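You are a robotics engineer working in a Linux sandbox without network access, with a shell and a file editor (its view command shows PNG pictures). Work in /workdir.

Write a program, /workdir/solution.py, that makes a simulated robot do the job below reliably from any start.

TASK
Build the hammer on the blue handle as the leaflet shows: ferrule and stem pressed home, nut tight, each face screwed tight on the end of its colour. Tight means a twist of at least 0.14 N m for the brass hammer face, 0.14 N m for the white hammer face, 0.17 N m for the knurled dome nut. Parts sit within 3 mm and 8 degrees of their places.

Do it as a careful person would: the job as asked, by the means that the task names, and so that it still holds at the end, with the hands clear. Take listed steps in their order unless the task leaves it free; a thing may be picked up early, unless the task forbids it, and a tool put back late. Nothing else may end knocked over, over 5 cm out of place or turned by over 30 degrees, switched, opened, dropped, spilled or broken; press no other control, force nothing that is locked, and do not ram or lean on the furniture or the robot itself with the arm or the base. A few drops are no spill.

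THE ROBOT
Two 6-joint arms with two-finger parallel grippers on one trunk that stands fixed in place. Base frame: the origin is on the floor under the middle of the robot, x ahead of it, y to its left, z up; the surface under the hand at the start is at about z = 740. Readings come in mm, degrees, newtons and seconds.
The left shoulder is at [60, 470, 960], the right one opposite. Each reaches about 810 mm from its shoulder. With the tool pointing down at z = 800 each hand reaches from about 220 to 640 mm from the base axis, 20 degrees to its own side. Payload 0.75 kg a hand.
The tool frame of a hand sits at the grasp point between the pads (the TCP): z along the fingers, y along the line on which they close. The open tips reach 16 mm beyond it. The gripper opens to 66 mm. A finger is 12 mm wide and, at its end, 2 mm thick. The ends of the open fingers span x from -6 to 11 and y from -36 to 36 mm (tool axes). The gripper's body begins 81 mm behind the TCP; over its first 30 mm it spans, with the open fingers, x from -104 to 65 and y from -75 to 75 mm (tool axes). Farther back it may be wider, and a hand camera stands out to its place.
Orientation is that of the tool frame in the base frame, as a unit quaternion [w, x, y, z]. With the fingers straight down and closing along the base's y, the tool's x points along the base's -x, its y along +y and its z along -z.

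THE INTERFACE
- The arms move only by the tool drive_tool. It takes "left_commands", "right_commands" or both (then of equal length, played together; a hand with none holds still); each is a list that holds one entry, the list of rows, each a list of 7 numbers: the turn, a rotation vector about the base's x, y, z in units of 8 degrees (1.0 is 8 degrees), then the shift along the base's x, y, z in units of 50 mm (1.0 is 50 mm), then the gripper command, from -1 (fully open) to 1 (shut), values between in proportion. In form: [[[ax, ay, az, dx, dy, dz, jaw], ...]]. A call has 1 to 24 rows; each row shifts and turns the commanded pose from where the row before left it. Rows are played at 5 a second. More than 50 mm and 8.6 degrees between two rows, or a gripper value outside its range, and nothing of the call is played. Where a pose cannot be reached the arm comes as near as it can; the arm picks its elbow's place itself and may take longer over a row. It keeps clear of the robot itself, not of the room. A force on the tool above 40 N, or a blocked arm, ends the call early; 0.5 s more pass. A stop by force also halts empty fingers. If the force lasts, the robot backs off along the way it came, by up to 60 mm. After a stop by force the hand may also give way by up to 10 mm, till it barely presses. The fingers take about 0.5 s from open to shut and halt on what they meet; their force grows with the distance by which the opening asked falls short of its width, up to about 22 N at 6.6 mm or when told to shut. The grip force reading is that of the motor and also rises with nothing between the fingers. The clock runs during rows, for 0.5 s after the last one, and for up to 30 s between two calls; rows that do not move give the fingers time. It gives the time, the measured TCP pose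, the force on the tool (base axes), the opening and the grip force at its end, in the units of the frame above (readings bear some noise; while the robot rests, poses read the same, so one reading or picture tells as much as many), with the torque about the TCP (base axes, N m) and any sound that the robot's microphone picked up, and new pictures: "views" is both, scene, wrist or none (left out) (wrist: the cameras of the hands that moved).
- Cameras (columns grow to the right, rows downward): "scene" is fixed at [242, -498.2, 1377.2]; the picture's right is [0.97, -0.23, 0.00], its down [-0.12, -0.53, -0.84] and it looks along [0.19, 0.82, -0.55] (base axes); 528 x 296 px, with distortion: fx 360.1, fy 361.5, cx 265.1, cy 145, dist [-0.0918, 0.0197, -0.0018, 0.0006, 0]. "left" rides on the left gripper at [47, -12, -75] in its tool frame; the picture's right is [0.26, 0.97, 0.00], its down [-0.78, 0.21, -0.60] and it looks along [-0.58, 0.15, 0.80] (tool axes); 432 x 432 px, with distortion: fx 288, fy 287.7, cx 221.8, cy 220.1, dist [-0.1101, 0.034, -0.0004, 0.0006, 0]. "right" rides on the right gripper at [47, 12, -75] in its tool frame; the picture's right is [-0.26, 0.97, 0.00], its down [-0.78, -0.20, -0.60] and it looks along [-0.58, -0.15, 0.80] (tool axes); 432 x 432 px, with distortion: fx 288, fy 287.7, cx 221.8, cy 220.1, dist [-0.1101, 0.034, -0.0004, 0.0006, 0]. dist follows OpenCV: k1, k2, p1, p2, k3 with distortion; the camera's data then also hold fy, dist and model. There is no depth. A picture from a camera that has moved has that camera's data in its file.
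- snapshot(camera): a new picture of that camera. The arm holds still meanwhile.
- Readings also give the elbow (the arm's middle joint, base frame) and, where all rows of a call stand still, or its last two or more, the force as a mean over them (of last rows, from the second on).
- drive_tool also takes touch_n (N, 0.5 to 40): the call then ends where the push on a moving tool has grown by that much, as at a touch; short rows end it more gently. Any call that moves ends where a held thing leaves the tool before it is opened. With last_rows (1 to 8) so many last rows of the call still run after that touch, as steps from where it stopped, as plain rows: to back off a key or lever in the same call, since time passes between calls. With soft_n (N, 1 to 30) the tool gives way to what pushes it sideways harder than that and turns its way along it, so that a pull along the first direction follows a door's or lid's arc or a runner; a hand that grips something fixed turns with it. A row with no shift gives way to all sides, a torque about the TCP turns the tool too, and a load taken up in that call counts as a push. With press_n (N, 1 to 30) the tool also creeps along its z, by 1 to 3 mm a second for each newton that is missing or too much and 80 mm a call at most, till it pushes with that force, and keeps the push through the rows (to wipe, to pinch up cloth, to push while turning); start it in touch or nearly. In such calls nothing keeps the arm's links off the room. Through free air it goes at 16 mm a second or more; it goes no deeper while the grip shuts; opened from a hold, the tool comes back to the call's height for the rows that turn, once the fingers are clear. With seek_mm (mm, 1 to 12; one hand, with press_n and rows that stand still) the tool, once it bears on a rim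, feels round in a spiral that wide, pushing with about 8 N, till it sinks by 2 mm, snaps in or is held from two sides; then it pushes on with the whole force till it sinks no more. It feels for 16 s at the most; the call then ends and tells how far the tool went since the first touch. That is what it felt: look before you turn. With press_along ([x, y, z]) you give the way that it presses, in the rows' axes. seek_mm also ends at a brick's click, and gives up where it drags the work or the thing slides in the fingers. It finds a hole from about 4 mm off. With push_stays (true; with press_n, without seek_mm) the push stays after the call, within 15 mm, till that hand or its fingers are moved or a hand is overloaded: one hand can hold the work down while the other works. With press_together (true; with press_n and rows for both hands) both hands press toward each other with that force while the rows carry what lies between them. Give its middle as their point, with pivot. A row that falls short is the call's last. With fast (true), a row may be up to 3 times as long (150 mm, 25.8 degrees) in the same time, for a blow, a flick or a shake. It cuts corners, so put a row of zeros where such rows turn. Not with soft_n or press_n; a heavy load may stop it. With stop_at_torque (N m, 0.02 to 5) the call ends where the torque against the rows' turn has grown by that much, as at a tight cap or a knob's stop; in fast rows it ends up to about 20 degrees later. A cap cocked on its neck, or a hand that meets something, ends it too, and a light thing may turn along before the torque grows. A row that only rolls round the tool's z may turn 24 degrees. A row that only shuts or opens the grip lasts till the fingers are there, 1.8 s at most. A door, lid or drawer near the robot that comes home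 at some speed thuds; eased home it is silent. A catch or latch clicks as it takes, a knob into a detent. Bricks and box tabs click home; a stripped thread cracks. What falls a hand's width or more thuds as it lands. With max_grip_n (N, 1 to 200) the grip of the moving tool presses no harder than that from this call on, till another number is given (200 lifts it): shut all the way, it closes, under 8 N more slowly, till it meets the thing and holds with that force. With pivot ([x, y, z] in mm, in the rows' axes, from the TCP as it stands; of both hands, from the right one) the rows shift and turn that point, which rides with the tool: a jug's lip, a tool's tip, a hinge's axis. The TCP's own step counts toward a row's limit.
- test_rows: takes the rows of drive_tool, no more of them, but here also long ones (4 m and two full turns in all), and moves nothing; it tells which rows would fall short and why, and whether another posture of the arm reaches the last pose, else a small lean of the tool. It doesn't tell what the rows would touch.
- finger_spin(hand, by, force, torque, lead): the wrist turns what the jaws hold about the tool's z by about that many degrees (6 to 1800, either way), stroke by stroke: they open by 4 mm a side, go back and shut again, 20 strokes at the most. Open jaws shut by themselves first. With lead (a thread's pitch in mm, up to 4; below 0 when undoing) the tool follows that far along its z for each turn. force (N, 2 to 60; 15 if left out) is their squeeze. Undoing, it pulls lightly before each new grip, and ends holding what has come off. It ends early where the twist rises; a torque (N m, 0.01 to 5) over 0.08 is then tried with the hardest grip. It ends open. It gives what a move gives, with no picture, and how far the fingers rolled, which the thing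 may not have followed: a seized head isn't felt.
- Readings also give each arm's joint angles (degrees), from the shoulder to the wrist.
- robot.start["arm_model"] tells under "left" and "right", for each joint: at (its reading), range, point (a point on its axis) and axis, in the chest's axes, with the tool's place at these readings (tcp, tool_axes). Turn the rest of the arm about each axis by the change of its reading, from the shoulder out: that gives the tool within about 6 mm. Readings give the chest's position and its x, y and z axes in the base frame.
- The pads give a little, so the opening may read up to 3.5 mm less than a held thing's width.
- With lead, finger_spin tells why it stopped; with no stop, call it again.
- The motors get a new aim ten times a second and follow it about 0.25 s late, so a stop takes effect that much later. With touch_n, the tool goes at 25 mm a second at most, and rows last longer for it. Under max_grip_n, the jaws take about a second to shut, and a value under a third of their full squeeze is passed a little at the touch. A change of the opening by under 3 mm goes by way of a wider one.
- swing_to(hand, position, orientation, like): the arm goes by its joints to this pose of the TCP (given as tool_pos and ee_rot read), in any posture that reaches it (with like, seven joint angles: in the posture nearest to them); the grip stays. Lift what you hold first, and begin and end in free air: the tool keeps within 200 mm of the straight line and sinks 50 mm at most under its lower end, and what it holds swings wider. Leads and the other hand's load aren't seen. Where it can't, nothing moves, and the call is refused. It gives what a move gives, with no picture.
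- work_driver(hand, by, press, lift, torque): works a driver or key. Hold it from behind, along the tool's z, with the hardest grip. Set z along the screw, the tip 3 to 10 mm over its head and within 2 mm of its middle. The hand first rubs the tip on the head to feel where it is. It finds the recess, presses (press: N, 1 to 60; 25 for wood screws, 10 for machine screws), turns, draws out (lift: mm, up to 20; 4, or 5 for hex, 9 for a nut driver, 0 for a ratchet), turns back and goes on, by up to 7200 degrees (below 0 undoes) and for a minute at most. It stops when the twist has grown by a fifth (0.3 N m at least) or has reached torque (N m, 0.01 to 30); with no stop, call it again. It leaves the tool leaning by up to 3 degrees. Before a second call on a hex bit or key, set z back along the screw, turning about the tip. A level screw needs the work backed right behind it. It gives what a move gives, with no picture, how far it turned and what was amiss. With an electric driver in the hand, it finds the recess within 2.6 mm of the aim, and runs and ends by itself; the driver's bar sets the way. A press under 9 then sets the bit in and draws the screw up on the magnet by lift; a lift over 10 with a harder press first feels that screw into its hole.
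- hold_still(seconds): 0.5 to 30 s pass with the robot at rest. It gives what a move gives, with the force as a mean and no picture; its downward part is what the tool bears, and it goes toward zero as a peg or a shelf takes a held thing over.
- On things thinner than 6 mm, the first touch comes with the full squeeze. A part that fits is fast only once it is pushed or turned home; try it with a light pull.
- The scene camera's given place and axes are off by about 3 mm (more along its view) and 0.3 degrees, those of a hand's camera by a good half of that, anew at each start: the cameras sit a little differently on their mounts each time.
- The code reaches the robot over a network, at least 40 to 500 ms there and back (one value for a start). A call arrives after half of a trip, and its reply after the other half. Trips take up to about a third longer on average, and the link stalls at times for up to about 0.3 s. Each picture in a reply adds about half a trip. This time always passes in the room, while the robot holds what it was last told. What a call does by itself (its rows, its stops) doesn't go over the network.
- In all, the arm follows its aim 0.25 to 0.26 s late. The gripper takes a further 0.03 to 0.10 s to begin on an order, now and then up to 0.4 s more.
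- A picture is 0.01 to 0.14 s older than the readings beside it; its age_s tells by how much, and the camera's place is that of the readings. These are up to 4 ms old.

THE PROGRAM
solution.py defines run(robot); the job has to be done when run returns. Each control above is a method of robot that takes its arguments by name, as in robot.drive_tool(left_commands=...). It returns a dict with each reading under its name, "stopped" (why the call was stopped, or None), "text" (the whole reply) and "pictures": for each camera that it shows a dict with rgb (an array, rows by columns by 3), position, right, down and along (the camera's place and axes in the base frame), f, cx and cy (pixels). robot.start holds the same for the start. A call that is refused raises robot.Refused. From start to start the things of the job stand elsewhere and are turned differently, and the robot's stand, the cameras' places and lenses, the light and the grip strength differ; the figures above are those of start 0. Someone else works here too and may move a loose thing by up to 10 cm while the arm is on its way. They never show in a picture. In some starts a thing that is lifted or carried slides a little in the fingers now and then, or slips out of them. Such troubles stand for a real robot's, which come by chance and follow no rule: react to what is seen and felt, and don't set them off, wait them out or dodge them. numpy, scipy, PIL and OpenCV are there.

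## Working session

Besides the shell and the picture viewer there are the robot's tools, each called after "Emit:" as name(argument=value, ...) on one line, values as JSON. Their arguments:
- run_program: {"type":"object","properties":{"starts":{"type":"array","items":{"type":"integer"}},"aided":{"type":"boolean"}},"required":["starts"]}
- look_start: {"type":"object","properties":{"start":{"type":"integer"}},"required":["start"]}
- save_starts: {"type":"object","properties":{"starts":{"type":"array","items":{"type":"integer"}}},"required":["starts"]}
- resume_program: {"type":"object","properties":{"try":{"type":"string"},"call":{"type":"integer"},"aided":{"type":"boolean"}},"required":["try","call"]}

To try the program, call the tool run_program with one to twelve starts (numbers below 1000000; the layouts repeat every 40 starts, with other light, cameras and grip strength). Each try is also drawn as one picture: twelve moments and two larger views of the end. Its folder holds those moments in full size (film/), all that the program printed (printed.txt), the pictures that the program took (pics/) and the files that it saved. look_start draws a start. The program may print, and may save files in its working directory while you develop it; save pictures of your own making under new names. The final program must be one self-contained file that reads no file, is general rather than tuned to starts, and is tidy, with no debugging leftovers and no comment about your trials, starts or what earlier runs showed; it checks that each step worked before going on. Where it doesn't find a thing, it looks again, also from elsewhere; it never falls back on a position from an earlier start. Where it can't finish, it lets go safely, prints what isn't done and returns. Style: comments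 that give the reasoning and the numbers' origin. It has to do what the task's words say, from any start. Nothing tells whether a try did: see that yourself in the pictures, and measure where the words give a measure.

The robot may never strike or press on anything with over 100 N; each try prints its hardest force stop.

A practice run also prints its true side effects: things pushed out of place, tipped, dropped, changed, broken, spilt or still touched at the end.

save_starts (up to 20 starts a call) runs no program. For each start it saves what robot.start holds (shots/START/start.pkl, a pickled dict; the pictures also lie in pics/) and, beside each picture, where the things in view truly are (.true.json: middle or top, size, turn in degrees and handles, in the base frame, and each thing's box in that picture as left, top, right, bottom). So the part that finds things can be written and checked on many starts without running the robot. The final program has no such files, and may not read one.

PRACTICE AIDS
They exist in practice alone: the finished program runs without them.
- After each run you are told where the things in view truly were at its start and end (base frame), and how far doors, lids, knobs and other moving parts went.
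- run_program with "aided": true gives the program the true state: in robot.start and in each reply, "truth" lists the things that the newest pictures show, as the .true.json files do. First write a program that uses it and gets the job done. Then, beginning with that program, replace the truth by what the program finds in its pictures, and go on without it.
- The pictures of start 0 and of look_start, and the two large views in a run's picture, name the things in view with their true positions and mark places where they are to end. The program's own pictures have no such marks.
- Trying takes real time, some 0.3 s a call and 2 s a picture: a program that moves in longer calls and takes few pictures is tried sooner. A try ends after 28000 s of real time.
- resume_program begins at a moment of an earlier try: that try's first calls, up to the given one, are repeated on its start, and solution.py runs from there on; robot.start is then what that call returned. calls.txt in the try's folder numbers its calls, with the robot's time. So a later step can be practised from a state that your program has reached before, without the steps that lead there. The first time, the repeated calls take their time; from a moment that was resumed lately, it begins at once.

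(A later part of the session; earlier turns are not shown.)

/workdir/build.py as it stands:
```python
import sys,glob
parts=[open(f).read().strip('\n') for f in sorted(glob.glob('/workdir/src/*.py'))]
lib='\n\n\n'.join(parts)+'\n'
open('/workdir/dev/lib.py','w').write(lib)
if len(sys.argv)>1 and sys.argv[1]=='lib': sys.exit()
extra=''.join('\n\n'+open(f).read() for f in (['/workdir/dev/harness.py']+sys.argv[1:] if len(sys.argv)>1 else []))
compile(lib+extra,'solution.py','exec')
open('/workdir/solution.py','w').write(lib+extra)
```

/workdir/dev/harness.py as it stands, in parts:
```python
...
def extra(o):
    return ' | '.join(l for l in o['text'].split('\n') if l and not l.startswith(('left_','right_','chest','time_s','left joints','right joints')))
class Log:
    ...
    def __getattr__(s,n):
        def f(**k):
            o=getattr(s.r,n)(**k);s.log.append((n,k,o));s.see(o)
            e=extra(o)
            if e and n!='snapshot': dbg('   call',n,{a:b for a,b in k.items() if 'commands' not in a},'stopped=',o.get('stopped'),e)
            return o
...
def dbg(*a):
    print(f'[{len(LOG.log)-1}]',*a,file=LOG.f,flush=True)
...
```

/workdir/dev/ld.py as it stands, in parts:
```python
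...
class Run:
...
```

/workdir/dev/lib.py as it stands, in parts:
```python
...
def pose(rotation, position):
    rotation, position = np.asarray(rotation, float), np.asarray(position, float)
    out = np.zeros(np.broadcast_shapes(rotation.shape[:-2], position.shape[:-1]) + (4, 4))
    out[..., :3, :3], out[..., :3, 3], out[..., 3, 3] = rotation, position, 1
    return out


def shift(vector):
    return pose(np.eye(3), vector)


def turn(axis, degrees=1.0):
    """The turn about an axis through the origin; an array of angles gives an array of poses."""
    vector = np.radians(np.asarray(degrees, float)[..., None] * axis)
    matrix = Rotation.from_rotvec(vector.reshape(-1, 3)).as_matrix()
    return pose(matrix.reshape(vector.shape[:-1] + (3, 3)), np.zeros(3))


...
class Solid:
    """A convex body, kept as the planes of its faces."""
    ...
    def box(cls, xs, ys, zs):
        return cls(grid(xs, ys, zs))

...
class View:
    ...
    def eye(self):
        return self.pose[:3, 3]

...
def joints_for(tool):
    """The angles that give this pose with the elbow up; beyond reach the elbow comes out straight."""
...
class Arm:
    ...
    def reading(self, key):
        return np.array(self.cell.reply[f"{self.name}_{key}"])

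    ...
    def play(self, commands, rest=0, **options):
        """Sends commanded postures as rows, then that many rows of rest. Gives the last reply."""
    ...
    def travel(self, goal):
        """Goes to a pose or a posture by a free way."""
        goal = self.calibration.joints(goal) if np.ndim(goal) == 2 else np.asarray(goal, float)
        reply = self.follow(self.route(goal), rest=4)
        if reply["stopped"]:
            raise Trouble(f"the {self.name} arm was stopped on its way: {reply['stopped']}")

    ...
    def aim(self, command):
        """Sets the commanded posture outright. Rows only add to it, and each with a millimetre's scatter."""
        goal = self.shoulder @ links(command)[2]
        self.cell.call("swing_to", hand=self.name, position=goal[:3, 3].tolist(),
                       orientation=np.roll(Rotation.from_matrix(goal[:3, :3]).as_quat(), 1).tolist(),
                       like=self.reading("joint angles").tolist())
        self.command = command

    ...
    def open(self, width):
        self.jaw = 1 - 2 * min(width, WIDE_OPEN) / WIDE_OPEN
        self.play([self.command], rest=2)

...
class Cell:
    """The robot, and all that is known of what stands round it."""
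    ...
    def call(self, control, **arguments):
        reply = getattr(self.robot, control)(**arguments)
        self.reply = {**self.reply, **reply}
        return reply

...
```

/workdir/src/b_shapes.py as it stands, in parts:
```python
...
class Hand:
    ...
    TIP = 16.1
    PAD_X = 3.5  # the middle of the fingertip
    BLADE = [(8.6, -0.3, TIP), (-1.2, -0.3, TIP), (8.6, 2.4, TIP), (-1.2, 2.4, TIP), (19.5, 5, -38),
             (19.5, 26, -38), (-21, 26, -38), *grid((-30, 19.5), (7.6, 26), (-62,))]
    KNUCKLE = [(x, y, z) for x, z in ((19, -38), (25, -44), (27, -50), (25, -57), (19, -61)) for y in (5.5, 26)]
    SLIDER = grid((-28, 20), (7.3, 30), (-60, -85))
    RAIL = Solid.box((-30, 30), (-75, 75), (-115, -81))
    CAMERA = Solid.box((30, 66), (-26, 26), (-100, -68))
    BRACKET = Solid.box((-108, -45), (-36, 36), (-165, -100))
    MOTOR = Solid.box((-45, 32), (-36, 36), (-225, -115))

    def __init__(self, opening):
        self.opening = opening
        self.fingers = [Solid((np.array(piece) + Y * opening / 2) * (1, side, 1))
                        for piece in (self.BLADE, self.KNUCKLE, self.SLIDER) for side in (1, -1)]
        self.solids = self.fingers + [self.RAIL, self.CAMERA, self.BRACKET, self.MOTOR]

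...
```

View /workdir/v/a.png

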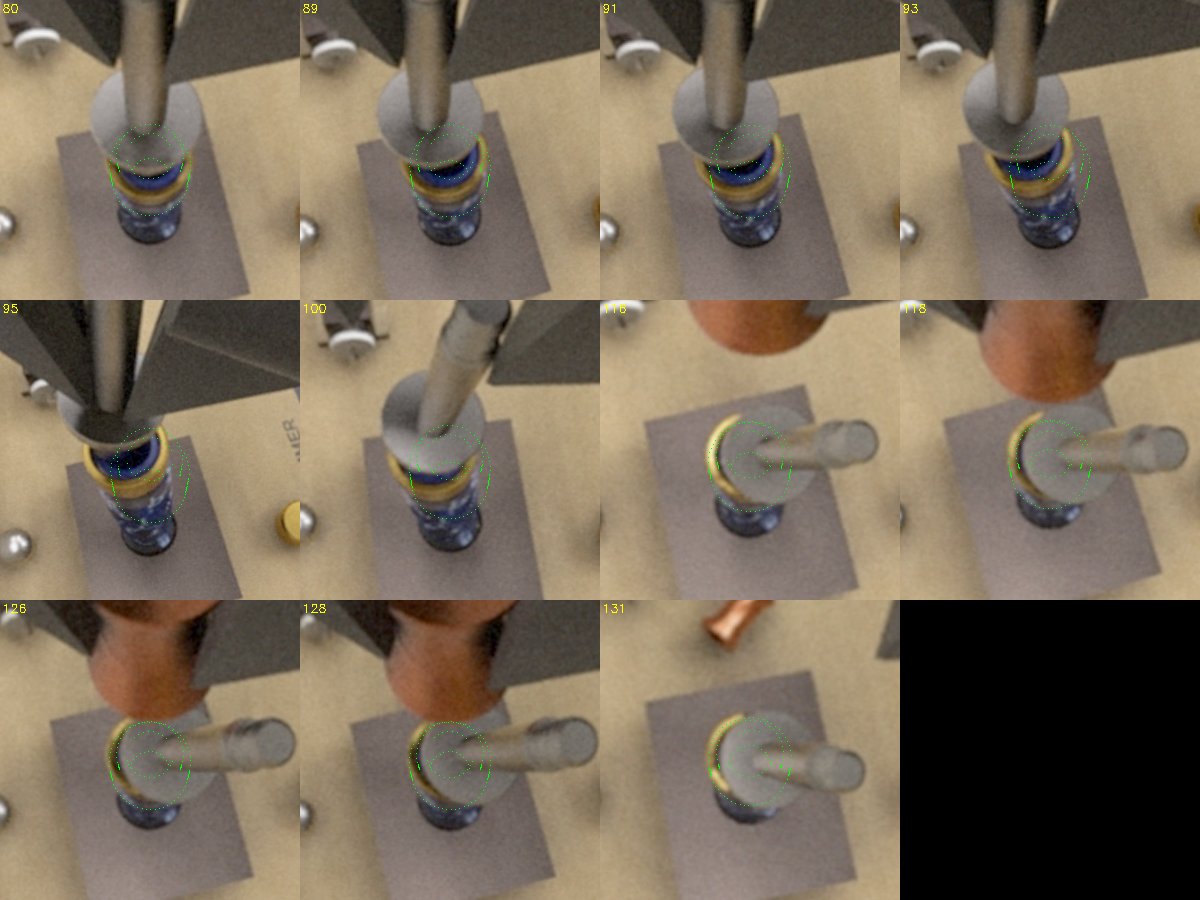

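```bash
cd /workdir && cat dev/x2.py; ls runs; cat > t.py <<'E'
from dev.ld import *
r=Run('013_start21')
def rp(o,a='left'): return pose(Rotation.from_quat(np.roll(o[a+'_ee_rot'],-1)).as_matrix(),o[a+'_tool_pos'])
s=r.log[0][2];sh=shift(np.array(s['chest position'])+s['arm_model']['left']['point'][1])
for n in range(42,54):
    nm,k,o=r.log[n]
    if nm=='snapshot': continue
    q=joints_for(inv(sh)@rp(o))
    c=joints_for(inv(sh)@pose(Rotation.from_quat(np.roll(k['orientation'],-1)).as_matrix(),k['position'])) if nm=='swing_to' else q
    print(n,nm,o['time_s'],'c',c,'q',q,o['left_joint angles'],o['left_ee_rot'],o['left_tool_pos'])
print(r.log[50][2]['text'])
E
python3 t.py
```

```text
def main(robot):
    cell=Cell(robot);L,R=cell.arms
    for a in cell.arms: a.anchor()
    R.travel(cell.PARK['right'])
    L.travel([-40,35,55,0,90,0])
    q0=L.command.copy();T0=links(q0)[2]
    def show(t):
        T0=links(L.command)[2];dbg(t,'is',untwist(inv(T0)@links(L.joints)[2]),'lead',L.command-L.joints,'F',L.reading('ft_force'))
    def swing(q):
        goal=L.shoulder@links(q)[2];L.command=q
        cell.call("swing_to", hand='left', position=goal[:3, 3].tolist(),orientation=np.roll(Rotation.from_matrix(goal[:3, :3]).as_quat(), 1).tolist())
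    show('arr')
    for k in range(14): L.play([q0-2.2]*4+[q0-2.2+2.2*j/4 for j in range(5)],rest=2);show('rep')
    for k in range(14): L.play([q0-2.2]*4+[q0-2.2+2.2*j/17 for j in range(18)],rest=2);show('slow')
    for k in range(8): swing(q0-2.2);swing(q0);show('swing')
    for st in(0.001,0.002,0.004,0.008):
        for k in range(8): L.play([L.command+st*j for j in range(1,25)]);show(f'tiny{st}')
    for k in range(12): L.play([L.command+np.r_[0,0,0,0,0,1]]);show('roll')
003_start0
004_start0
005_start0
005_start13
005_start15
005_start2
006_start2
007_start0
008_start0
009_start0
010_start0
011_start0
012_start0
012_start19
012_start27
013_start21
013_start6
43 swing_to 103.5 c [-47.16  27.6   73.7   -3.2   76.28  13.56] q [-47.46  28.26  73.55  -3.08  76.67  13.27] [47.5, 28.3, 0.0, 73.5, 3.1, 76.7, -13.3] [0.005, 0.5, 0.865, -0.029] [386.1, 98.9, 935.0]
44 swing_to 104.5 c [-47.72  27.6   73.96  -3.02  76.    13.59] q [-47.44  28.22  74.29  -3.17  75.83  13.36] [47.5, 28.3, 0.0, 74.1, 3.1, 76.0, -13.3] [0.006, 0.5, 0.865, -0.03] [385.8, 99.2, 931.6]
46 swing_to 105.9 c [-47.9   28.01  73.62  -2.78  76.2   12.9 ] q [-47.48  28.57  74.25  -3.04  76.27  13.22] [47.5, 28.7, 0.0, 74.1, 3.1, 76.3, -13.3] [0.0, 0.5, 0.866, -0.027] [384.8, 100.4, 928.7]
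47 swing_to 106.9 c [-48.04  28.07  73.57  -2.67  75.63  12.9 ] q [-47.59  28.74  74.17  -3.    76.07  13.1 ] [47.6, 28.8, 0.0, 74.1, 3.0, 76.0, -13.2] [0.001, 0.5, 0.866, -0.027] [384.8, 99.1, 927.7]
48 swing_to 107.9 c [-48.04  26.21  73.87  -2.6   75.43  13.45] q [-47.58  28.25  74.28  -2.84  75.54  13.4 ] [47.6, 28.4, 0.0, 74.1, 2.8, 75.7, -13.4] [0.009, 0.502, 0.864, -0.028] [386.4, 98.4, 931.3]
49 swing_to 108.9 c [-48.07  27.99  73.59  -3.03  75.92  12.99] q [-47.68  28.37  74.21  -2.94  75.82  13.32] [47.7, 28.5, 0.0, 74.1, 3.0, 75.9, -13.4] [0.006, 0.502, 0.864, -0.028] [385.0, 98.1, 930.7]
50 swing_to 109.9 c [-47.32  28.25  73.59  -3.03  75.96  12.89] q [-47.68  28.8   74.29  -2.93  76.02  13.16] [47.7, 28.9, 0.0, 74.1, 3.0, 76.2, -13.2] [0.0, 0.501, 0.865, -0.026] [384.1, 99.1, 926.5]
51 swing_to 110.9 c [-47.25  26.58  73.49  -3.03  75.64  13.27] q [-47.48  28.53  74.18  -3.06  75.66  13.29] [47.5, 28.6, 0.0, 74.1, 3.0, 75.7, -13.2] [0.006, 0.5, 0.865, -0.029] [386.4, 98.5, 929.5]
52 swing_to 111.9 c [-48.01  28.08  73.78  -2.68  76.    12.94] q [-47.5   28.5   74.26  -3.01  75.86  13.2 ] [47.5, 28.6, 0.0, 74.1, 3.0, 76.0, -13.2] [0.004, 0.5, 0.866, -0.028] [385.7, 99.3, 929.3]
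53 drive_tool 115.3 c [-47.58  29.27  76.03  -2.94  72.98  13.14] q [-47.58  29.27  76.03  -2.94  72.98  13.14] [47.6, 29.3, 0.0, 76.0, 3.0, 73.0, -13.3] [0.007, 0.499, 0.866, -0.028] [386.2, 98.3, 913.7]
time_s: 109.9
left_tool_pos: [384.1, 99.1, 926.5]
left_ee_rot: [0.0, 0.501, 0.865, -0.026]
left_ft_force: [-6.4, 6.6, -1.4]
left_torque: [-0.08, -0.04, -0.07]
left_gripper_width: 26.4
left_grasp_force: 33.2
left_joint angles: [47.7, 28.9, 0.0, 74.1, 3.0, 76.2, -13.2]
left_elbow: [193.1, 323.9, 1193.8]
right_tool_pos: [453.2, -366.3, 1097.7]
right_ee_rot: [0.13, -0.13, 0.983, 0.018]
right_ft_force: [3.3, 0.4, 0.3]
right_torque: [0.02, -0.05, -0.07]
right_gripper_width: 66.0
right_grasp_force: 0.1
right_joint angles: [14.7, -0.7, 0.0, 84.9, 0.2, 80.6, -0.4]
right_elbow: [113.9, -456.1, 1261.0]
chest position: [-0.1, -0.1, 959.9]
chest axes: [[1.0, 0.0, 0.0], [0.0, 1.0, 0.0], [0.0, 0.0, 1.0]]
```

```bash
cd /workdir && python3 - <<'E'
import re
s=open('dev/harness.py').read()
s=s.replace("""dbg('   call',n,{a:b for a,b in k.items() if 'commands' not in a},'stopped=',o.get('stopped'),e)""","""dbg('   call',n,{a:b for a,b in k.items() if not isinstance(b,list)},'stopped=',o.get('stopped'),e)""")
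s=s.replace("'left joints','right joints')","'left joints','right joints','stops so far')")
open('dev/harness.py','w').write(s)
s=open('src/b_shapes.py').read()
s=s.replace("BRACKET = Solid.box((-108, -45), (-36, 36), (-165, -100))","BRACKET = Solid.box((-108, -40), (-36, 36), (-165, -92))")
open('src/b_shapes.py','w').write(s)
E
cat > dev/x4.py <<'E'
def main(robot):
    cell=Cell(robot);L,R=cell.arms
    for a in cell.arms: a.aim(a.joints+a.lead.mean(0))
    R.travel(cell.PARK['right'])
    L.travel([-45,26,62,-2,92,10])
    c0=L.joints+L.lead.mean(0);L.aim(c0);q0=L.reading('joint angles');T0=L.read_pose;rad=turn(Z,-45)[:3,:3]
    def show(t):
        T=L.read_pose;dbg(t,'t',cell.reply['time_s'],'dc',L.command-c0,'dq',(L.reading('joint angles')-q0)[[0,1,3,4,5,6]]*[-1,1,1,-1,1,-1],'rtz',(T[:3,3]-T0[:3,3])@rad,'F',L.reading('ft_force')@rad)
    for k in range(4): L.aim(c0);show('same')
    for j,step,n in((1,0.2,8),(4,0.06,10),(3,0.06,10),(0,0.08,8),(2,0.08,8)):
        e=np.eye(6)[j]*step
        for k in [*range(1,n+1),*range(n-1,-n//2-3,-1)]: L.aim(c0+k*e);show(f'J{j+1}')
        cell.call('hold_still',seconds=3);show('wait')
        L.aim(c0);show('back')
    for k in range(6): L.play([L.command+np.r_[0,0,0,0,0,0.02*(-1)**k]],rest=2);show('noise')
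E
python3 build.py dev/x4.py
```

```text
(no output)
```

Emit:
run_program(starts=[21,3], aided=true)

```text
start 21: the program ran to its end; ended at 164 s after 145 calls; force stops 0; side effects: none; picture: runs/014_start21/film.png
truly, at the start (base frame, mm): copper neck sleeve middle [299.0, 323.0, 771.0], turned 120.0 degrees; black hammer head middle [427.0, -30.0, 775.0], turned 107.0 degrees; hammer ferrule middle [363.0, 14.0, 760.0], turned 17.0 degrees; steel hammer stem middle [379.0, 248.0, 806.0], turned -43.0 degrees; knurled dome nut middle [469.0, 90.0, 763.0], turned -26.0 degrees; brass hammer face middle [289.0, 122.0, 763.0], turned -101.0 degrees; white hammer face middle [396.0, 196.0, 763.0], turned 157.0 degrees; drilled hammer handle middle [385.0, 105.0, 833.0], turned -90.0 degrees; steel holding block middle [385.0, 105.0, 772.0], turned -90.0 degrees; hammer parts board middle [375.0, 105.0, 761.0], turned -90.0 degrees; orange tin lid middle [300.0, -198.0, 747.0], turned -90.0 degrees; orange tin lid middle [390.0, -198.0, 747.0], turned -90.0 degrees; small wax tin middle [300.0, -285.0, 758.0], turned -90.0 degrees; hammer leaflet middle [636.0, 88.0, 875.0], turned -93.0 degrees; small wax tin middle [390.0, -285.0, 758.0], turned -90.0 degrees; yellow duster middle [342.0, 537.0, 761.0], its own corners [[388.0, 429.0, 741.0], [382.0, 508.0, 741.0], [291.0, 626.0, 743.0], [341.0, 446.0, 750.0]], 19% lying open
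truly, at the end (base frame, mm): copper neck sleeve middle [299.0, 323.0, 771.0], turned 120.0 degrees; black hammer head middle [427.0, -30.0, 775.0], turned 107.0 degrees; hammer ferrule middle [363.0, 14.0, 760.0], turned 17.0 degrees; steel hammer stem middle [379.0, 248.0, 806.0], turned -43.0 degrees; knurled dome nut middle [469.0, 90.0, 763.0], turned -26.0 degrees; brass hammer face middle [289.0, 122.0, 763.0], turned -101.0 degrees; white hammer face middle [396.0, 196.0, 763.0], turned 157.0 degrees; drilled hammer handle middle [385.0, 105.0, 833.0], turned -90.0 degrees; steel holding block middle [385.0, 105.0, 772.0], turned -90.0 degrees; hammer parts board middle [375.0, 105.0, 761.0], turned -90.0 degrees; hammer leaflet middle [636.0, 88.0, 875.0], turned -93.0 degrees; polish bottle middle [390.0, -365.0, 783.0], turned -90.0 degrees; brown polish stand middle [490.0, -306.0, 755.0], turned -90.0 degrees; small wax tin middle [390.0, -285.0, 758.0], turned -90.0 degrees; polish bottle middle [300.0, -365.0, 783.0], turned -90.0 degrees; small wax tin middle [300.0, -285.0, 758.0], turned -90.0 degrees
calls 146 real 97 cpu 2

start 3: the program ran to its end; ended at 147 s after 145 calls; force stops 0; side effects: none; picture: runs/014_start3/film.png
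truly, at the start (base frame, mm): copper neck sleeve middle [267.0, -48.0, 752.0], turned -70.0 degrees; black hammer head middle [477.0, -80.0, 775.0], turned 105.0 degrees; hammer ferrule middle [319.0, 271.0, 760.0], turned -30.0 degrees; steel hammer stem middle [366.0, 281.0, 806.0], turned 7.0 degrees; knurled dome nut middle [499.0, -155.0, 763.0], turned -68.0 degrees; brass hammer face middle [340.0, 6.0, 763.0], turned -34.0 degrees; white hammer face middle [505.0, 55.0, 763.0], turned -177.0 degrees; drilled hammer handle middle [435.0, 55.0, 833.0], turned -90.0 degrees; steel holding block middle [435.0, 55.0, 772.0], turned -90.0 degrees; hammer parts board middle [425.0, 55.0, 761.0], turned -90.0 degrees; orange tin lid middle [350.0, -248.0, 747.0], turned -90.0 degrees; orange tin lid middle [440.0, -248.0, 747.0], turned -90.0 degrees; small wax tin middle [350.0, -335.0, 758.0], turned -90.0 degrees
truly, at the end (base frame, mm): copper neck sleeve middle [267.0, -48.0, 752.0], turned -70.0 degrees; black hammer head middle [477.0, -80.0, 775.0], turned 105.0 degrees; hammer ferrule middle [319.0, 271.0, 760.0], turned -30.0 degrees; steel hammer stem middle [366.0, 281.0, 806.0], turned 7.0 degrees; knurled dome nut middle [499.0, -155.0, 763.0], turned -68.0 degrees; brass hammer face middle [340.0, 6.0, 763.0], turned -34.0 degrees; drilled hammer handle middle [435.0, 55.0, 833.0], turned -90.0 degrees; steel holding block middle [435.0, 55.0, 772.0], turned -90.0 degrees; hammer parts board middle [425.0, 55.0, 761.0], turned -90.0 degrees; polish bottle middle [440.0, -415.0, 783.0], turned -90.0 degrees; polish bottle middle [350.0, -415.0, 783.0], turned -90.0 degrees; small wax tin middle [440.0, -335.0, 758.0], turned -90.0 degrees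; hammer leaflet middle [699.0, 34.0, 875.0], turned -91.0 degrees; brown polish stand middle [540.0, -356.0, 755.0], turned -90.0 degrees; small wax tin middle [350.0, -335.0, 758.0], turned -90.0 degrees; orange tin lid middle [440.0, -248.0, 747.0], turned -90.0 degrees
calls 146 real 93 cpu 2
```

```bash
cd /workdir && python3 - <<'E'
import re
for l in open('runs/014_start21/dbg.txt'):
    print(re.sub(r' +',' ',l.split(']',1)[1]).replace('[ ','[').replace(' ]',']').replace('-0. ','0 ').replace('0. ','0 ').strip())
E
```

```text
same t 11.8 dc [0 0 0 0 0 0.] dq [0 0.1 -0.1 0 0 -0.] rtz [0.07 0.07 0.3] F [-11.53 0.21 -4.9]
same t 12.8 dc [0 0 0 0 0 0.] dq [0 0.1 -0.1 0 0 -0.] rtz [0.21 0.07 0.4] F [-11.46 -0.57 -3.9]
same t 13.8 dc [0 0 0 0 0 0.] dq [0 0.1 -0.1 0 0 -0.] rtz [0.35 0.07 0.4] F [-10.89 -0.57 -4.1]
same t 14.8 dc [0 0 0 0 0 0.] dq [0 0.1 -0.2 0 0.1 -0.] rtz [0.42 0.14 0.5] F [-10.39 -0.64 -3.8]
J2 t 15.7 dc [0 0.2 0 0 0 0.] dq [0 0.1 -0.2 0 0 -0.] rtz [0.71 0.14 0.6] F [-8.49 -0.28 -1.1]
J2 t 16.7 dc [0 0.4 0 0 0 0.] dq [0 0.2 -0.2 0 -0.3 -0.] rtz [1.77 0.21 -0.1] F [-7.21 0.28 -0.1]
J2 t 17.6 dc [0 0.6 0 0 0 0.] dq [0 0.4 -0.2 0 -0.3 -0.] rtz [1.84 0.28 -1.6] F [-7.42 -0.07 -0.8]
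J2 t 18.6 dc [0 0.8 0 0 0 0.] dq [0 0.9 -0.2 0 0.1 -0.] rtz [1.06 0.07 -6.2] F [-12.66 -0.49 -4.4]
J2 t 19.7 dc [0 1. 0 0 0 0.] dq [0 1. -0.3 0 0 -0.] rtz [1.48 0.21 -6.] F [-7.85 -0.21 -1.1]
J2 t 20.6 dc [0 1.2 0 0 0 0.] dq [0 1. -0.3 0 -0.2 -0.] rtz [2.76 0.07 -6.9] F [-6.72 -0.07 -0.3]
J2 t 21.6 dc [0 1.4 0 0 0 0.] dq [0 1.1 -0.3 0 -0.2 -0.] rtz [2.97 0.14 -7.3] F [-2.47 0.78 2.2]
J2 t 22.5 dc [0 1.6 0 0 0 0.] dq [0 1.6 -0.3 0 0 -0.] rtz [2.4 0.57 -11.5] F [-11.81 0.07 -2.8]
J2 t 23.5 dc [0 1.4 0 0 0 0.] dq [0 1.6 -0.3 0 0.1 -0.] rtz [1.91 0.49 -11.5] F [-4.24 -0.71 -1.2]
J2 t 24.4 dc [0 1.2 0 0 0 0.] dq [0 1.6 -0.3 0 0.1 -0.] rtz [2.05 0.49 -11.4] F [-7.78 0.28 -3.3]
J2 t 25.4 dc [0 1. 0 0 0 0.] dq [0 1.6 -0.4 0 -0.1 -0.] rtz [2.83 0.57 -11.3] F [3.18 -0.21 0.6]
J2 t 26.4 dc [0 0.8 0 0 0 0.] dq [0 1.6 -0.4 0 0.1 -0.] rtz [2.05 0.49 -11.2] F [-2.33 -0.78 -3.4]
J2 t 27.3 dc [0 0.6 0 0 0 0.] dq [0 1.6 -0.4 0 -0.2 -0.] rtz [3.61 0.35 -11.3] F [8.41 0.78 1.1]
J2 t 28.3 dc [0 0.4 0 0 0 0.] dq [0 1.6 -0.4 0 -0.1 -0.] rtz [3.04 0.35 -11.1] F [3.68 -0.42 -0.8]
J2 t 29.3 dc [0 0.2 0 0 0 0.] dq [0 1.6 -0.4 0.1 0 -0.] rtz [2.9 0.35 -10.9] F [6.51 0.28 -1.2]
J2 t 30.2 dc [0 0 0 0 0 0.] dq [0 1.5 -0.4 0.1 0.3 -0.] rtz [1.84 0.28 -10.3] F [0.28 0.14 -4.6]
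J2 t 31.2 dc [0 -0.2 0 0 0 0.] dq [0 1.3 -0.5 0.1 0.2 -0.] rtz [2.26 0.57 -8.6] F [4.67 -0.42 -2.4]
J2 t 32.2 dc [0 -0.4 0 0 0 0.] dq [0 0.9 -0.5 0.1 -0.1 -0.] rtz [2.62 0.64 -4.9] F [9.33 0.28 0.4]
J2 t 33.1 dc [0 -0.6 0 0 0 0.] dq [0 0.9 -0.5 0.1 0.1 -0.] rtz [2.05 0.64 -4.7] F [3.96 0.42 -2.5]
J2 t 34.1 dc [0 -0.8 0 0 0 0.] dq [0 0.5 -0.5 0.2 -0.1 -0.] rtz [2.55 0.99 -1.5] F [7.92 0.28 -0.5]
J2 t 35.1 dc [0 -1. 0 0 0 0.] dq [0 0.5 -0.5 0.2 0.1 -0.] rtz [1.84 0.99 -1.3] F [3.46 0.35 -3.6]
J2 t 36.1 dc [0 -1.2 0 0 0 0.] dq [0 0.4 -0.5 0.2 0.3 -0.] rtz [1.13 0.85 -0.2] F [6.08 0.99 -2.5]
wait t 39.8 dc [0 -1.2 0 0 0 0.] dq [0 0.3 -0.6 0.2 0.3 -0.] rtz [1.13 0.71 1.] F [4.67 0 -1.6]
back t 40.8 dc [0 0 0 0 0 0.] dq [0 0.3 -0.6 0.2 0.1 -0.] rtz [1.7 0.71 1.1] F [-2.76 0.78 0.2]
J5 t 41.9 dc [0 0 0 0 0.06 0.] dq [0 0.3 -0.6 0.2 0.1 -0.] rtz [1.7 0.71 1.] F [-2.05 0.07 0.8]
J5 t 42.9 dc [0 0 0 0 0.12 0.] dq [0 0.3 -0.6 0.2 0 -0.] rtz [1.98 0.99 1.] F [2.12 0.14 2.]
J5 t 44.0 dc [0 0 0 0 0.18 0.] dq [0 0.3 -0.6 0.2 0 -0.] rtz [1.98 0.99 0.9] F [1.2 -0.49 2.6]
J5 t 44.9 dc [0 0 0 0 0.24 0.] dq [0 0.3 -0.5 0.2 -0.1 -0.] rtz [2.05 0.92 0.6] F [2.4 -0.42 1.6]
J5 t 45.9 dc [0 0 0 0 0.3 0.] dq [0 0.3 -0.5 0.2 0.2 -0.] rtz [1.27 0.99 0.5] F [-1.34 0.35 -1.2]
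J5 t 46.8 dc [0 0 0 0 0.36 0.] dq [0 0.3 -0.5 0.2 0.2 -0.] rtz [1.27 0.99 0.5] F [-2.83 0.28 -0.4]
J5 t 47.8 dc [0 0 0 0 0.42 0.] dq [0 0.3 -0.5 0.2 0.2 -0.] rtz [1.2 1.06 0.3] F [2.62 -0.78 1.8]
J5 t 48.8 dc [0 0 0 0 0.48 0.] dq [0 0.3 -0.5 0.2 0.2 -0.] rtz [1.13 0.99 0.3] F [2.69 -0.14 0.2]
J5 t 49.7 dc [0 0 0 0 0.54 0.] dq [0 0.3 -0.5 0.2 0.6 -0.] rtz [-0.28 0.99 0.3] F [-4.24 -0.57 -1.8]
J5 t 50.7 dc [0 0 0 0 0.6 0.] dq [0 0.3 -0.5 0.2 0.6 -0.] rtz [-0.28 0.99 0.3] F [-0.49 0.07 0.]
J5 t 51.6 dc [0 0 0 0 0.54 0.] dq [0 0.3 -0.5 0.2 0.6 -0.] rtz [-0.28 0.99 0.3] F [-0.28 0.28 1.1]
J5 t 52.7 dc [0 0 0 0 0.48 0.] dq [0 0.3 -0.5 0.2 0.6 -0.] rtz [-0.28 0.99 0.3] F [-0.28 -0.85 -0.3]
J5 t 53.6 dc [0 0 0 0 0.42 0.] dq [0 0.3 -0.5 0.2 0.6 -0.] rtz [-0.57 0.99 0.3] F [-8.63 -0.28 -3.9]
J5 t 54.6 dc [0 0 0 0 0.36 0.] dq [0 0.3 -0.5 0.2 0.6 -0.] rtz [-0.42 0.99 0.3] F [-9.05 0 -2.9]
J5 t 55.5 dc [0 0 0 0 0.3 0.] dq [0 0.3 -0.5 0.2 0.6 -0.] rtz [-0.42 0.99 0.4] F [-7.64 0.14 -3.]
J5 t 56.6 dc [0 0 0 0 0.24 0.] dq [0 0.3 -0.6 0.2 0.6 -0.] rtz [-0.28 0.99 0.5] F [-7.85 -0.21 -2.3]
J5 t 57.5 dc [0 0 0 0 0.18 0.] dq [0 0.4 -0.6 0.2 0.1 -0.] rtz [2.12 0.85 0.5] F [2.26 0 2.1]
J5 t 58.5 dc [0 0 0 0 0.12 0.] dq [0 0.4 -0.6 0.2 0 -0.] rtz [2.4 0.85 0.4] F [6.22 0.85 2.6]
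J5 t 59.5 dc [0 0 0 0 0.06 0.] dq [0 0.4 -0.5 0.2 0 -0.] rtz [2.33 0.92 0.3] F [5.73 1.06 2.6]
J5 t 60.4 dc [0 0 0 0 0 0.] dq [0 0.4 -0.5 0.3 0 -0.] rtz [2.26 0.85 0.2] F [-2.62 -0.49 -1.]
J5 t 61.4 dc [0 0 0 0 -0.06 0.] dq [0 0.4 -0.5 0.3 0 -0.] rtz [2.26 0.85 0.2] F [-1.48 0.21 -0.6]
J5 t 62.4 dc [0 0 0 0 -0.12 0.] dq [0 0.4 -0.5 0.3 0 -0.] rtz [2.26 0.85 0.2] F [-1.56 -0.14 -0.7]
J5 t 63.4 dc [0 0 0 0 -0.18 0.] dq [0 0.4 -0.5 0.3 0 -0.] rtz [2.26 0.85 0.2] F [-2.05 -0.49 -0.3]
J5 t 64.3 dc [0 0 0 0 -0.24 0.] dq [0 0.4 -0.5 0.3 0 -0.] rtz [2.05 0.92 0.2] F [-10.75 0.85 -3.3]
J5 t 65.3 dc [0 0 0 0 -0.3 0.] dq [0 0.4 -0.6 0.3 0 -0.] rtz [2.12 0.85 0.3] F [-9.05 -0.14 -3.4]
J5 t 66.2 dc [0 0 0 0 -0.36 0.] dq [0 0.4 -0.6 0.3 0 -0.] rtz [2.19 0.92 0.3] F [-8.84 0.07 -3.2]
J5 t 67.2 dc [0 0 0 0 -0.42 0.] dq [0 0.4 -0.5 0.3 -0.7 -0.] rtz [4.17 0.78 -0.2] F [6.29 -0.35 3.]
wait t 71.0 dc [0 0 0 0 -0.42 0.] dq [0 0.4 -0.4 0.3 -0.7 -0.] rtz [3.96 0.85 -0.5] F [5.44 -0.21 1.9]
back t 72.0 dc [0 0 0 0 0 0.] dq [0 0.4 -0.4 0.3 -0.3 -0.] rtz [2.83 1.13 -0.5] F [0.92 -0.07 0.2]
J4 t 73.0 dc [0 0 0 0.06 0 0.] dq [0 0.4 -0.4 0.3 -0.3 -0.] rtz [2.76 1.2 -0.5] F [-0.07 0.35 -0.1]
J4 t 73.9 dc [0 0 0 0.12 0 0.] dq [0 0.4 -0.4 0.3 -0.3 -0.] rtz [2.76 1.2 -0.5] F [0 -0.57 0.9]
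J4 t 74.9 dc [0 0 0 0.18 0 0.] dq [0 0.4 -0.4 0.3 -0.3 -0.] rtz [2.76 1.2 -0.5] F [1.13 0.28 0.1]
J4 t 75.9 dc [0 0 0 0.24 0 0.] dq [0 0.4 -0.4 0.3 -0.3 -0.] rtz [2.76 1.2 -0.5] F [4.1 -0.99 2.6]
J4 t 76.9 dc [0 0 0 0.3 0 0.] dq [0 0.4 -0.4 0.3 -0.3 -0.] rtz [2.69 1.27 -0.6] F [5.73 0.64 1.4]
J4 t 77.8 dc [0 0 0 0.36 0 0.] dq [0 0.4 -0.4 0.3 -0.3 -0.] rtz [2.69 1.27 -0.6] F [4.81 0.71 1.5]
J4 t 78.8 dc [0 0 0 0.42 0 0.] dq [0 0.4 -0.4 0.3 -0.3 -0.] rtz [2.62 1.34 -0.7] F [4.17 0.07 1.5]
J4 t 79.8 dc [0 0 0 0.48 0 0.] dq [0 0.4 -0.3 0.3 -0.3 -0.] rtz [2.62 1.34 -0.7] F [4.38 -0.57 2.2]
J4 t 80.8 dc [0 0 0 0.54 0 0.] dq [0 0.4 -0.3 0.8 -0.3 -0.] rtz [2.4 2.83 -1.] F [-0.21 0.21 -0.6]
J4 t 81.8 dc [0 0 0 0.6 0 0.] dq [0 0.4 -0.3 0.8 -0.3 -0.] rtz [2.4 2.83 -1.] F [0.07 0.07 -0.6]
J4 t 82.7 dc [0 0 0 0.54 0 0.] dq [0 0.4 -0.3 0.8 -0.3 -0.] rtz [2.47 2.9 -1.] F [0.35 -0.21 0.1]
J4 t 83.7 dc [0 0 0 0.48 0 0.] dq [0 0.4 -0.3 0.8 -0.3 -0.] rtz [2.47 2.9 -1.] F [-0.78 0.35 0.4]
J4 t 84.7 dc [0 0 0 0.42 0 0.] dq [0 0.4 -0.3 0.8 -0.3 -0.] rtz [2.47 2.9 -0.9] F [-0.28 0.14 -0.1]
J4 t 85.6 dc [0 0 0 0.36 0 0.] dq [0 0.4 -0.3 0.8 -0.3 -0.] rtz [2.47 2.9 -0.9] F [-0.64 0.64 0.2]
J4 t 86.6 dc [0 0 0 0.3 0 0.] dq [0 0.4 -0.3 0.5 -0.3 -0.] rtz [2.55 1.98 -0.9] F [0.07 -0.35 0.]
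J4 t 87.5 dc [0 0 0 0.24 0 0.] dq [0 0.4 -0.3 0.5 -0.3 -0.] rtz [2.62 1.91 -0.9] F [0.64 0.21 1.2]
J4 t 88.5 dc [0 0 0 0.18 0 0.] dq [0 0.4 -0.3 0.5 -0.3 -0.] rtz [2.62 1.91 -0.9] F [-0.21 0.78 1.2]
J4 t 89.5 dc [0 0 0 0.12 0 0.] dq [0 0.4 -0.3 0.5 -0.4 -0.] rtz [3.04 1.91 -0.9] F [8.77 0.71 3.6]
J4 t 90.4 dc [0 0 0 0.06 0 0.] dq [0 0.4 -0.3 0.5 -0.4 -0.] rtz [2.9 1.91 -1.] F [4.1 0.57 1.6]
J4 t 91.5 dc [0 0 0 0 0 0.] dq [0 0.4 -0.3 0.5 -0.4 -0.] rtz [2.9 1.91 -1.] F [4.24 0.42 1.]
J4 t 92.4 dc [0 0 0 -0.06 0 0.] dq [0 0.3 -0.3 0.2 0 -0.] rtz [1.06 0.49 -1.] F [-6.93 -0.14 -2.9]
J4 t 93.4 dc [0 0 0 -0.12 0 0.] dq [0 0.3 -0.3 0.2 0.1 -0.] rtz [0.99 0.42 -1.] F [-6.65 0.71 -2.6]
J4 t 94.4 dc [0 0 0 -0.18 0 0.] dq [0 0.4 -0.3 0.2 0.1 -0.] rtz [0.92 0.49 -0.9] F [-9.26 0.49 -3.6]
J4 t 95.3 dc [0 0 0 -0.24 0 0.] dq [0 0.4 -0.4 0.2 0.1 -0.] rtz [0.99 0.42 -0.8] F [-7.92 -0.42 -3.3]
J4 t 96.3 dc [0 0 0 -0.3 0 0.] dq [0 0.4 -0.4 0.2 0.1 -0.] rtz [1.06 0.35 -0.7] F [-6.93 0.28 -3.2]
J4 t 97.3 dc [0 0 0 -0.36 0 0.] dq [0 0.4 -0.4 0.2 0.1 -0.] rtz [1.13 0.42 -0.6] F [-7. -0.07 -2.5]
J4 t 98.3 dc [0 0 0 -0.42 0 0.] dq [0 0.4 -0.4 -0.2 0.2 -0.] rtz [1.2 -0.49 -0.6] F [-7.99 -0.35 -3.3]
wait t 102.1 dc [0 0 0 -0.42 0 0.] dq [0 0.4 -0.5 -0.2 0.2 -0.] rtz [1.48 -0.49 -0.3] F [-6.65 0.42 -4.]
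back t 103.0 dc [0 0 0 0 0 0.] dq [0 0.4 -0.5 0.2 0.2 -0.] rtz [1.41 0.71 -0.4] F [-5.52 -0.14 -1.6]
J1 t 104.0 dc [0.08 0 0 0 0 0.] dq [0 0.4 -0.5 0.3 0.2 -0.] rtz [1.48 1.06 -0.3] F [-6.51 -1.13 -1.3]
J1 t 105.0 dc [0.16 0 0 0 0 0.] dq [0 0.4 -0.6 0.3 0.2 -0.] rtz [1.56 1.13 -0.3] F [-6.58 0.35 -2.1]
J1 t 106.1 dc [0.24 0 0 0 0 0.] dq [0 0.4 -0.6 0.3 0.2 -0.] rtz [1.56 1.13 -0.3] F [-5.87 0.49 -2.1]
J1 t 107.0 dc [0.32 0 0 0 0 0.] dq [0 0.4 -0.6 0.3 0.2 -0.] rtz [1.63 1.2 -0.3] F [-3.89 -0.64 -1.]
J1 t 108.0 dc [0.4 0 0 0 0 0.] dq [0 0.4 -0.6 0.3 0.2 -0.] rtz [1.77 1.48 -0.1] F [-3.61 -0.64 -0.7]
J1 t 109.0 dc [0.48 0 0 0 0 0.] dq [0 0.4 -0.6 0.3 0.2 -0.] rtz [1.84 1.56 -0.1] F [-3.32 -1.2 -0.4]
J1 t 109.9 dc [0.56 0 0 0 0 0.] dq [0.1 0.4 -0.6 0.3 0.2 -0.] rtz [1.77 2.33 -0.3] F [-2.83 -0.28 0.2]
J1 t 110.9 dc [0.64 0 0 0 0 0.] dq [0.2 0.4 -0.6 0.3 0.1 -0.] rtz [2.05 3.04 -0.1] F [4.03 -0.64 2.1]
J1 t 111.9 dc [0.56 0 0 0 0 0.] dq [0.2 0.4 -0.6 0.3 0.1 -0.] rtz [2.05 3.18 -0.2] F [0.99 0.14 0.9]
J1 t 112.8 dc [0.48 0 0 0 0 0.] dq [0.2 0.4 -0.6 0.3 0.1 -0.] rtz [2.05 3.18 -0.2] F [-0.35 0.35 0.7]
J1 t 113.8 dc [0.4 0 0 0 0 0.] dq [0.2 0.4 -0.6 0.3 0.1 -0.] rtz [1.98 3.25 -0.3] F [0.07 -0.21 1.2]
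J1 t 114.8 dc [0.32 0 0 0 0 0.] dq [0.2 0.5 -0.6 0.3 0.1 -0.] rtz [1.98 3.25 -0.3] F [-0.07 0.21 0.9]
J1 t 115.8 dc [0.24 0 0 0 0 0.] dq [0.2 0.5 -0.6 0.3 0 -0.] rtz [1.98 3.25 -0.4] F [0.28 0.28 -0.2]
J1 t 116.8 dc [0.16 0 0 0 0 0.] dq [0.2 0.5 -0.6 0.3 -0.1 -0.1] rtz [2.55 3.25 -0.4] F [3.54 -0.14 2.]
J1 t 117.7 dc [0.08 0 0 0 0 0.] dq [0.2 0.5 -0.6 0.3 -0.1 -0.1] rtz [2.47 3.18 -0.5] F [3.61 -0.35 0.8]
J1 t 118.7 dc [0 0 0 0 0 0.] dq [0.2 0.5 -0.6 0.3 -0.1 -0.1] rtz [2.4 3.11 -0.5] F [2.9 1.48 1.5]
J1 t 119.6 dc [-0.08 0 0 0 0 0.] dq [0.2 0.5 -0.6 0.3 -0.1 -0.1] rtz [2.4 2.97 -0.5] F [2.97 1.41 1.1]
J1 t 120.6 dc [-0.16 0 0 0 0 0.] dq [0.1 0.5 -0.6 0.3 -0.1 -0.1] rtz [2.55 2.83 -0.6] F [6.22 0.57 3.3]
J1 t 121.6 dc [-0.24 0 0 0 0 0.] dq [0 0.4 -0.5 0.3 -0.1 -0.1] rtz [2.83 1.41 -0.6] F [5.73 0.21 1.6]
J1 t 122.5 dc [-0.32 0 0 0 0 0.] dq [0 0.4 -0.5 0.3 -0.2 -0.1] rtz [2.83 1.27 -0.7] F [5.59 1.06 2.7]
J1 t 123.5 dc [-0.4 0 0 0 0 0.] dq [-0.2 0.4 -0.5 0.3 -0.2 -0.1] rtz [2.62 0.07 -0.8] F [4.31 1.48 2.2]
J1 t 124.4 dc [-0.48 0 0 0 0 0.] dq [-0.2 0.4 -0.5 0.3 -0.2 -0.1] rtz [2.55 0 -0.9] F [5.02 0.49 1.5]
wait t 128.2 dc [-0.48 0 0 0 0 0.] dq [-0.2 0.4 -0.4 0.4 -0.2 -0.1] rtz [2.47 -0.35 -1.1] F [5.44 0.92 1.3]
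back t 129.2 dc [0 0 0 0 0 0.] dq [-0.2 0.4 -0.4 0.4 -0.2 -0.1] rtz [2.47 -0.35 -1.1] F [-0.71 -0.28 -0.6]
J3 t 130.2 dc [0 0 0.08 0 0 0.] dq [-0.2 0.4 -0.4 0.4 -0.3 -0.1] rtz [2.62 -0.35 -1.1] F [7.35 -0.85 2.9]
J3 t 131.2 dc [0 0 0.16 0 0 0.] dq [-0.2 0.4 -0.4 0.4 0.1 -0.1] rtz [1.41 -0.14 -1.1] F [-4.03 -0.92 -1.7]
J3 t 132.1 dc [0 0 0.24 0 0 0.] dq [-0.2 0.4 -0.4 0.4 0.1 -0.1] rtz [1.48 -0.07 -1.1] F [-0.49 -0.07 0.2]
J3 t 133.1 dc [0 0 0.32 0 0 0.] dq [-0.2 0.4 -0.4 0.4 0.1 -0.1] rtz [1.48 -0.07 -1.1] F [-0.92 -0.21 0.9]
J3 t 134.1 dc [0 0 0.4 0 0 0.] dq [-0.2 0.4 -0.2 0.4 -0.2 -0.1] rtz [1.56 0 -2.6] F [7.07 -0.28 3.5]
J3 t 135.1 dc [0 0 0.48 0 0 0.] dq [-0.2 0.4 -0.1 0.4 -0.2 -0.1] rtz [1.56 0 -2.7] F [6.79 -0.42 4.6]
J3 t 136.1 dc [0 0 0.56 0 0 0.] dq [-0.2 0.4 -0.1 0.4 -0.3 -0.1] rtz [1.56 0 -2.9] F [6.29 -1.48 3.6]
J3 t 137.1 dc [0 0 0.64 0 0 0.] dq [-0.2 0.4 -0.1 0.4 0 -0.1] rtz [0.57 0 -2.6] F [3.68 -0.85 3.]
J3 t 138.0 dc [0 0 0.56 0 0 0.] dq [-0.2 0.4 0 0.4 -0.1 -0.1] rtz [0.64 0.07 -2.9] F [3.04 -0.35 -0.2]
J3 t 138.9 dc [0 0 0.48 0 0 0.] dq [-0.2 0.4 0 0.4 0.2 -0.1] rtz [-0.35 -0.07 -3.2] F [-7.5 0.14 -3.6]
J3 t 139.9 dc [0 0 0.4 0 0 0.] dq [-0.2 0.4 0 0.4 0.2 -0.1] rtz [-0.35 -0.07 -3.1] F [-7.57 -0.21 -2.3]
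J3 t 140.9 dc [0 0 0.32 0 0 0.] dq [-0.2 0.4 -0.1 0.4 0.2 -0.1] rtz [-0.28 0 -3.] F [-6.29 -0.07 -2.7]
J3 t 142.0 dc [0 0 0.24 0 0 0.] dq [-0.2 0.4 -0.1 0.1 0 -0.1] rtz [0.71 -0.71 -2.7] F [-2.05 -0.78 -1.1]
J3 t 142.9 dc [0 0 0.16 0 0 0.] dq [-0.2 0.4 -0.1 0.1 0 -0.1] rtz [0.78 -0.78 -2.6] F [-1.98 -0.71 -1.3]
J3 t 143.9 dc [0 0 0.08 0 0 0.] dq [-0.1 0.4 -0.1 0.1 0 -0.1] rtz [0.85 -0.71 -2.6] F [-1.84 -0.57 -0.5]
J3 t 144.9 dc [0 0 0 0 0 0.] dq [-0.1 0.4 -0.1 0.1 0.1 -0.1] rtz [0.49 -0.64 -2.5] F [-7.78 -0.71 -4.1]
J3 t 145.9 dc [0 0 -0.08 0 0 0.] dq [-0.1 0.4 -0.2 0.1 0 -0.1] rtz [0.85 -0.57 -2.3] F [-6.65 -0.14 -2.7]
J3 t 146.8 dc [0 0 -0.16 0 0 0.] dq [-0.1 0.4 -0.2 0.1 0 -0.1] rtz [0.92 -0.49 -2.1] F [-9.12 0.78 -4.2]
J3 t 147.9 dc [0 0 -0.24 0 0 0.] dq [-0.1 0.4 -0.3 0.1 0 -0.1] rtz [1.48 -0.49 -1.3] F [-9.69 -0.07 -4.1]
J3 t 148.8 dc [0 0 -0.32 0 0 0.] dq [-0.1 0.4 -0.6 0.1 0.1 -0.1] rtz [1.98 -0.28 -0.2] F [-3.25 0.28 -2.3]
J3 t 149.8 dc [0 0 -0.4 0 0 0.] dq [-0.1 0.4 -0.6 0.1 0 -0.1] rtz [2.12 -0.28 -0.1] F [-4.03 -0.21 -2.4]
J3 t 150.8 dc [0 0 -0.48 0 0 0.] dq [-0.1 0.4 -0.6 0.1 0.1 -0.1] rtz [1.98 -0.28 0.] F [-6.93 -0.42 -3.3]
wait t 154.5 dc [0 0 -0.48 0 0 0.] dq [-0.1 0.4 -0.7 0.1 0.1 -0.1] rtz [2.47 -0.49 0.4] F [-5.59 0.49 -2.6]
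back t 155.4 dc [0 0 0 0 0 0.] dq [-0.1 0.4 -0.7 0.1 -0.1 -0.1] rtz [3.04 -0.49 0.4] F [4.24 -0.42 3.3]
noise t 156.8 dc [0 0 0 0 0 0.02] dq [-0.1 0.4 -0.7 0.1 -0.1 -0.1] rtz [3.04 -0.49 0.3] F [2.97 -0.71 1.9]
noise t 158.2 dc [0 0 0 0 0 0.] dq [-0.1 0.4 -0.7 0.1 -0.1 -0.1] rtz [3.11 -0.42 0.2] F [7.5 0.85 3.3]
noise t 159.5 dc [0 0 0 0 0 0.02] dq [-0.1 0.4 -0.7 0.1 -0.1 -0.1] rtz [2.97 -0.42 0.1] F [6.65 -0.42 3.7]
noise t 160.9 dc [0 0 0 0 0 0.] dq [-0.1 0.4 -0.6 0.1 -0.2 -0.1] rtz [3.04 -0.35 -0.1] F [6.58 0.35 3.4]
noise t 162.2 dc [0 0 0 0 0 0.02] dq [-0.1 0.4 -0.6 0.1 -0.2 -0.1] rtz [2.9 -0.35 -0.2] F [6.29 -0.35 2.7]
noise t 163.6 dc [0 0 0 0 0 0.] dq [-0.1 0.4 -0.6 0.1 -0.2 -0.1] rtz [2.83 -0.28 -0.3] F [4.95 -0.85 2.4]
```

```bash
cd /workdir && cat > dev/x4.py <<'E'
def main(robot):
    cell=Cell(robot);L,R=cell.arms
    for a in cell.arms: a.aim(a.joints+a.lead.mean(0))
    R.travel(cell.PARK['right'])
    L.travel([-45,26,62,-2,92,10])
    c0=L.joints+L.lead.mean(0);L.aim(c0);q0=L.reading('joint angles');T0=L.read_pose;rad=turn(Z,-45)[:3,:3]
    def show(t):
        T=L.read_pose;dbg(t,'dc',L.command-c0,'dq',(L.reading('joint angles')-q0)[[0,1,3,4,5,6]]*[-1,1,1,-1,1,-1],'rtz',((T[:3,3]-T0[:3,3])@rad).round(1),'F',(L.reading('ft_force')@rad).round())
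    w=[1]
    def aim(c):
        w[0]*=-1;L.aim(c+np.r_[0,0,0,0,0,w[0]*0.6])
    for k in range(4): aim(c0);show('same')
    for j,step,n in((1,0.2,8),(4,0.06,8),(3,0.06,8)):
        e=np.eye(6)[j]*step
        for k in [*range(1,n+1),*range(n-1,-n//2-3,-1)]: aim(c0+k*e);show(f'J{j+1}')
        aim(c0);show('back')
    for k in range(12): L.play([L.command+np.r_[0,0,0,0,0,1.2*(-1)**k]],rest=2);show('noise')
E
python3 build.py dev/x4.py; cat > sq.py <<'E'
import re,sys
for l in open(sys.argv[1] if '/' in sys.argv[1] else f'runs/{sys.argv[1]}/dbg.txt'):
    if 'sight' in l and len(sys.argv)<3: continue
    print(re.sub(r' +',' ',l).replace('[ ','[').replace(' ]',']').replace('-0. ','0 ').replace('. ',' ').replace('.]',']').strip()[:260])
E
```

```text
(no output)
```

Emit:
run_program(starts=[21], aided=true)

```text
start 21: the program ran to its end; ended at 101 s after 90 calls; force stops 0; side effects: none; picture: runs/015_start21/film.png
truly, at the start (base frame, mm): copper neck sleeve middle [299.0, 323.0, 771.0], turned 120.0 degrees; black hammer head middle [427.0, -30.0, 775.0], turned 107.0 degrees; hammer ferrule middle [363.0, 14.0, 760.0], turned 17.0 degrees; steel hammer stem middle [379.0, 248.0, 806.0], turned -43.0 degrees; knurled dome nut middle [469.0, 90.0, 763.0], turned -26.0 degrees; brass hammer face middle [289.0, 122.0, 763.0], turned -101.0 degrees; white hammer face middle [396.0, 196.0, 763.0], turned 157.0 degrees; drilled hammer handle middle [385.0, 105.0, 833.0], turned -90.0 degrees; steel holding block middle [385.0, 105.0, 772.0], turned -90.0 degrees; hammer parts board middle [375.0, 105.0, 761.0], turned -90.0 degrees; orange tin lid middle [300.0, -198.0, 747.0], turned -90.0 degrees; orange tin lid middle [390.0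, -198.0, 747.0], turned -90.0 degrees; small wax tin middle [300.0, -285.0, 758.0], turned -90.0 degrees; hammer leaflet middle [636.0, 88.0, 875.0], turned -93.0 degrees; small wax tin middle [390.0, -285.0, 758.0], turned -90.0 degrees; yellow duster middle [342.0, 537.0, 761.0], its own corners [[388.0, 429.0, 741.0], [382.0, 508.0, 741.0], [291.0, 626.0, 743.0], [341.0, 446.0, 750.0]], 19% lying open
truly, at the end (base frame, mm): copper neck sleeve middle [299.0, 323.0, 771.0], turned 120.0 degrees; black hammer head middle [427.0, -30.0, 775.0], turned 107.0 degrees; hammer ferrule middle [363.0, 14.0, 760.0], turned 17.0 degrees; steel hammer stem middle [379.0, 248.0, 806.0], turned -43.0 degrees; knurled dome nut middle [469.0, 90.0, 763.0], turned -26.0 degrees; brass hammer face middle [289.0, 122.0, 763.0], turned -101.0 degrees; white hammer face middle [396.0, 196.0, 763.0], turned 157.0 degrees; drilled hammer handle middle [385.0, 105.0, 833.0], turned -90.0 degrees; steel holding block middle [385.0, 105.0, 772.0], turned -90.0 degrees; hammer parts board middle [375.0, 105.0, 761.0], turned -90.0 degrees; hammer leaflet middle [636.0, 88.0, 875.0], turned -93.0 degrees; polish bottle middle [390.0, -365.0, 783.0], turned -90.0 degrees; brown polish stand middle [490.0, -306.0, 755.0], turned -90.0 degrees; small wax tin middle [390.0, -285.0, 758.0], turned -90.0 degrees; polish bottle middle [300.0, -365.0, 783.0], turned -90.0 degrees; small wax tin middle [300.0, -285.0, 758.0], turned -90.0 degrees
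calls 91 real 51 cpu 1
```

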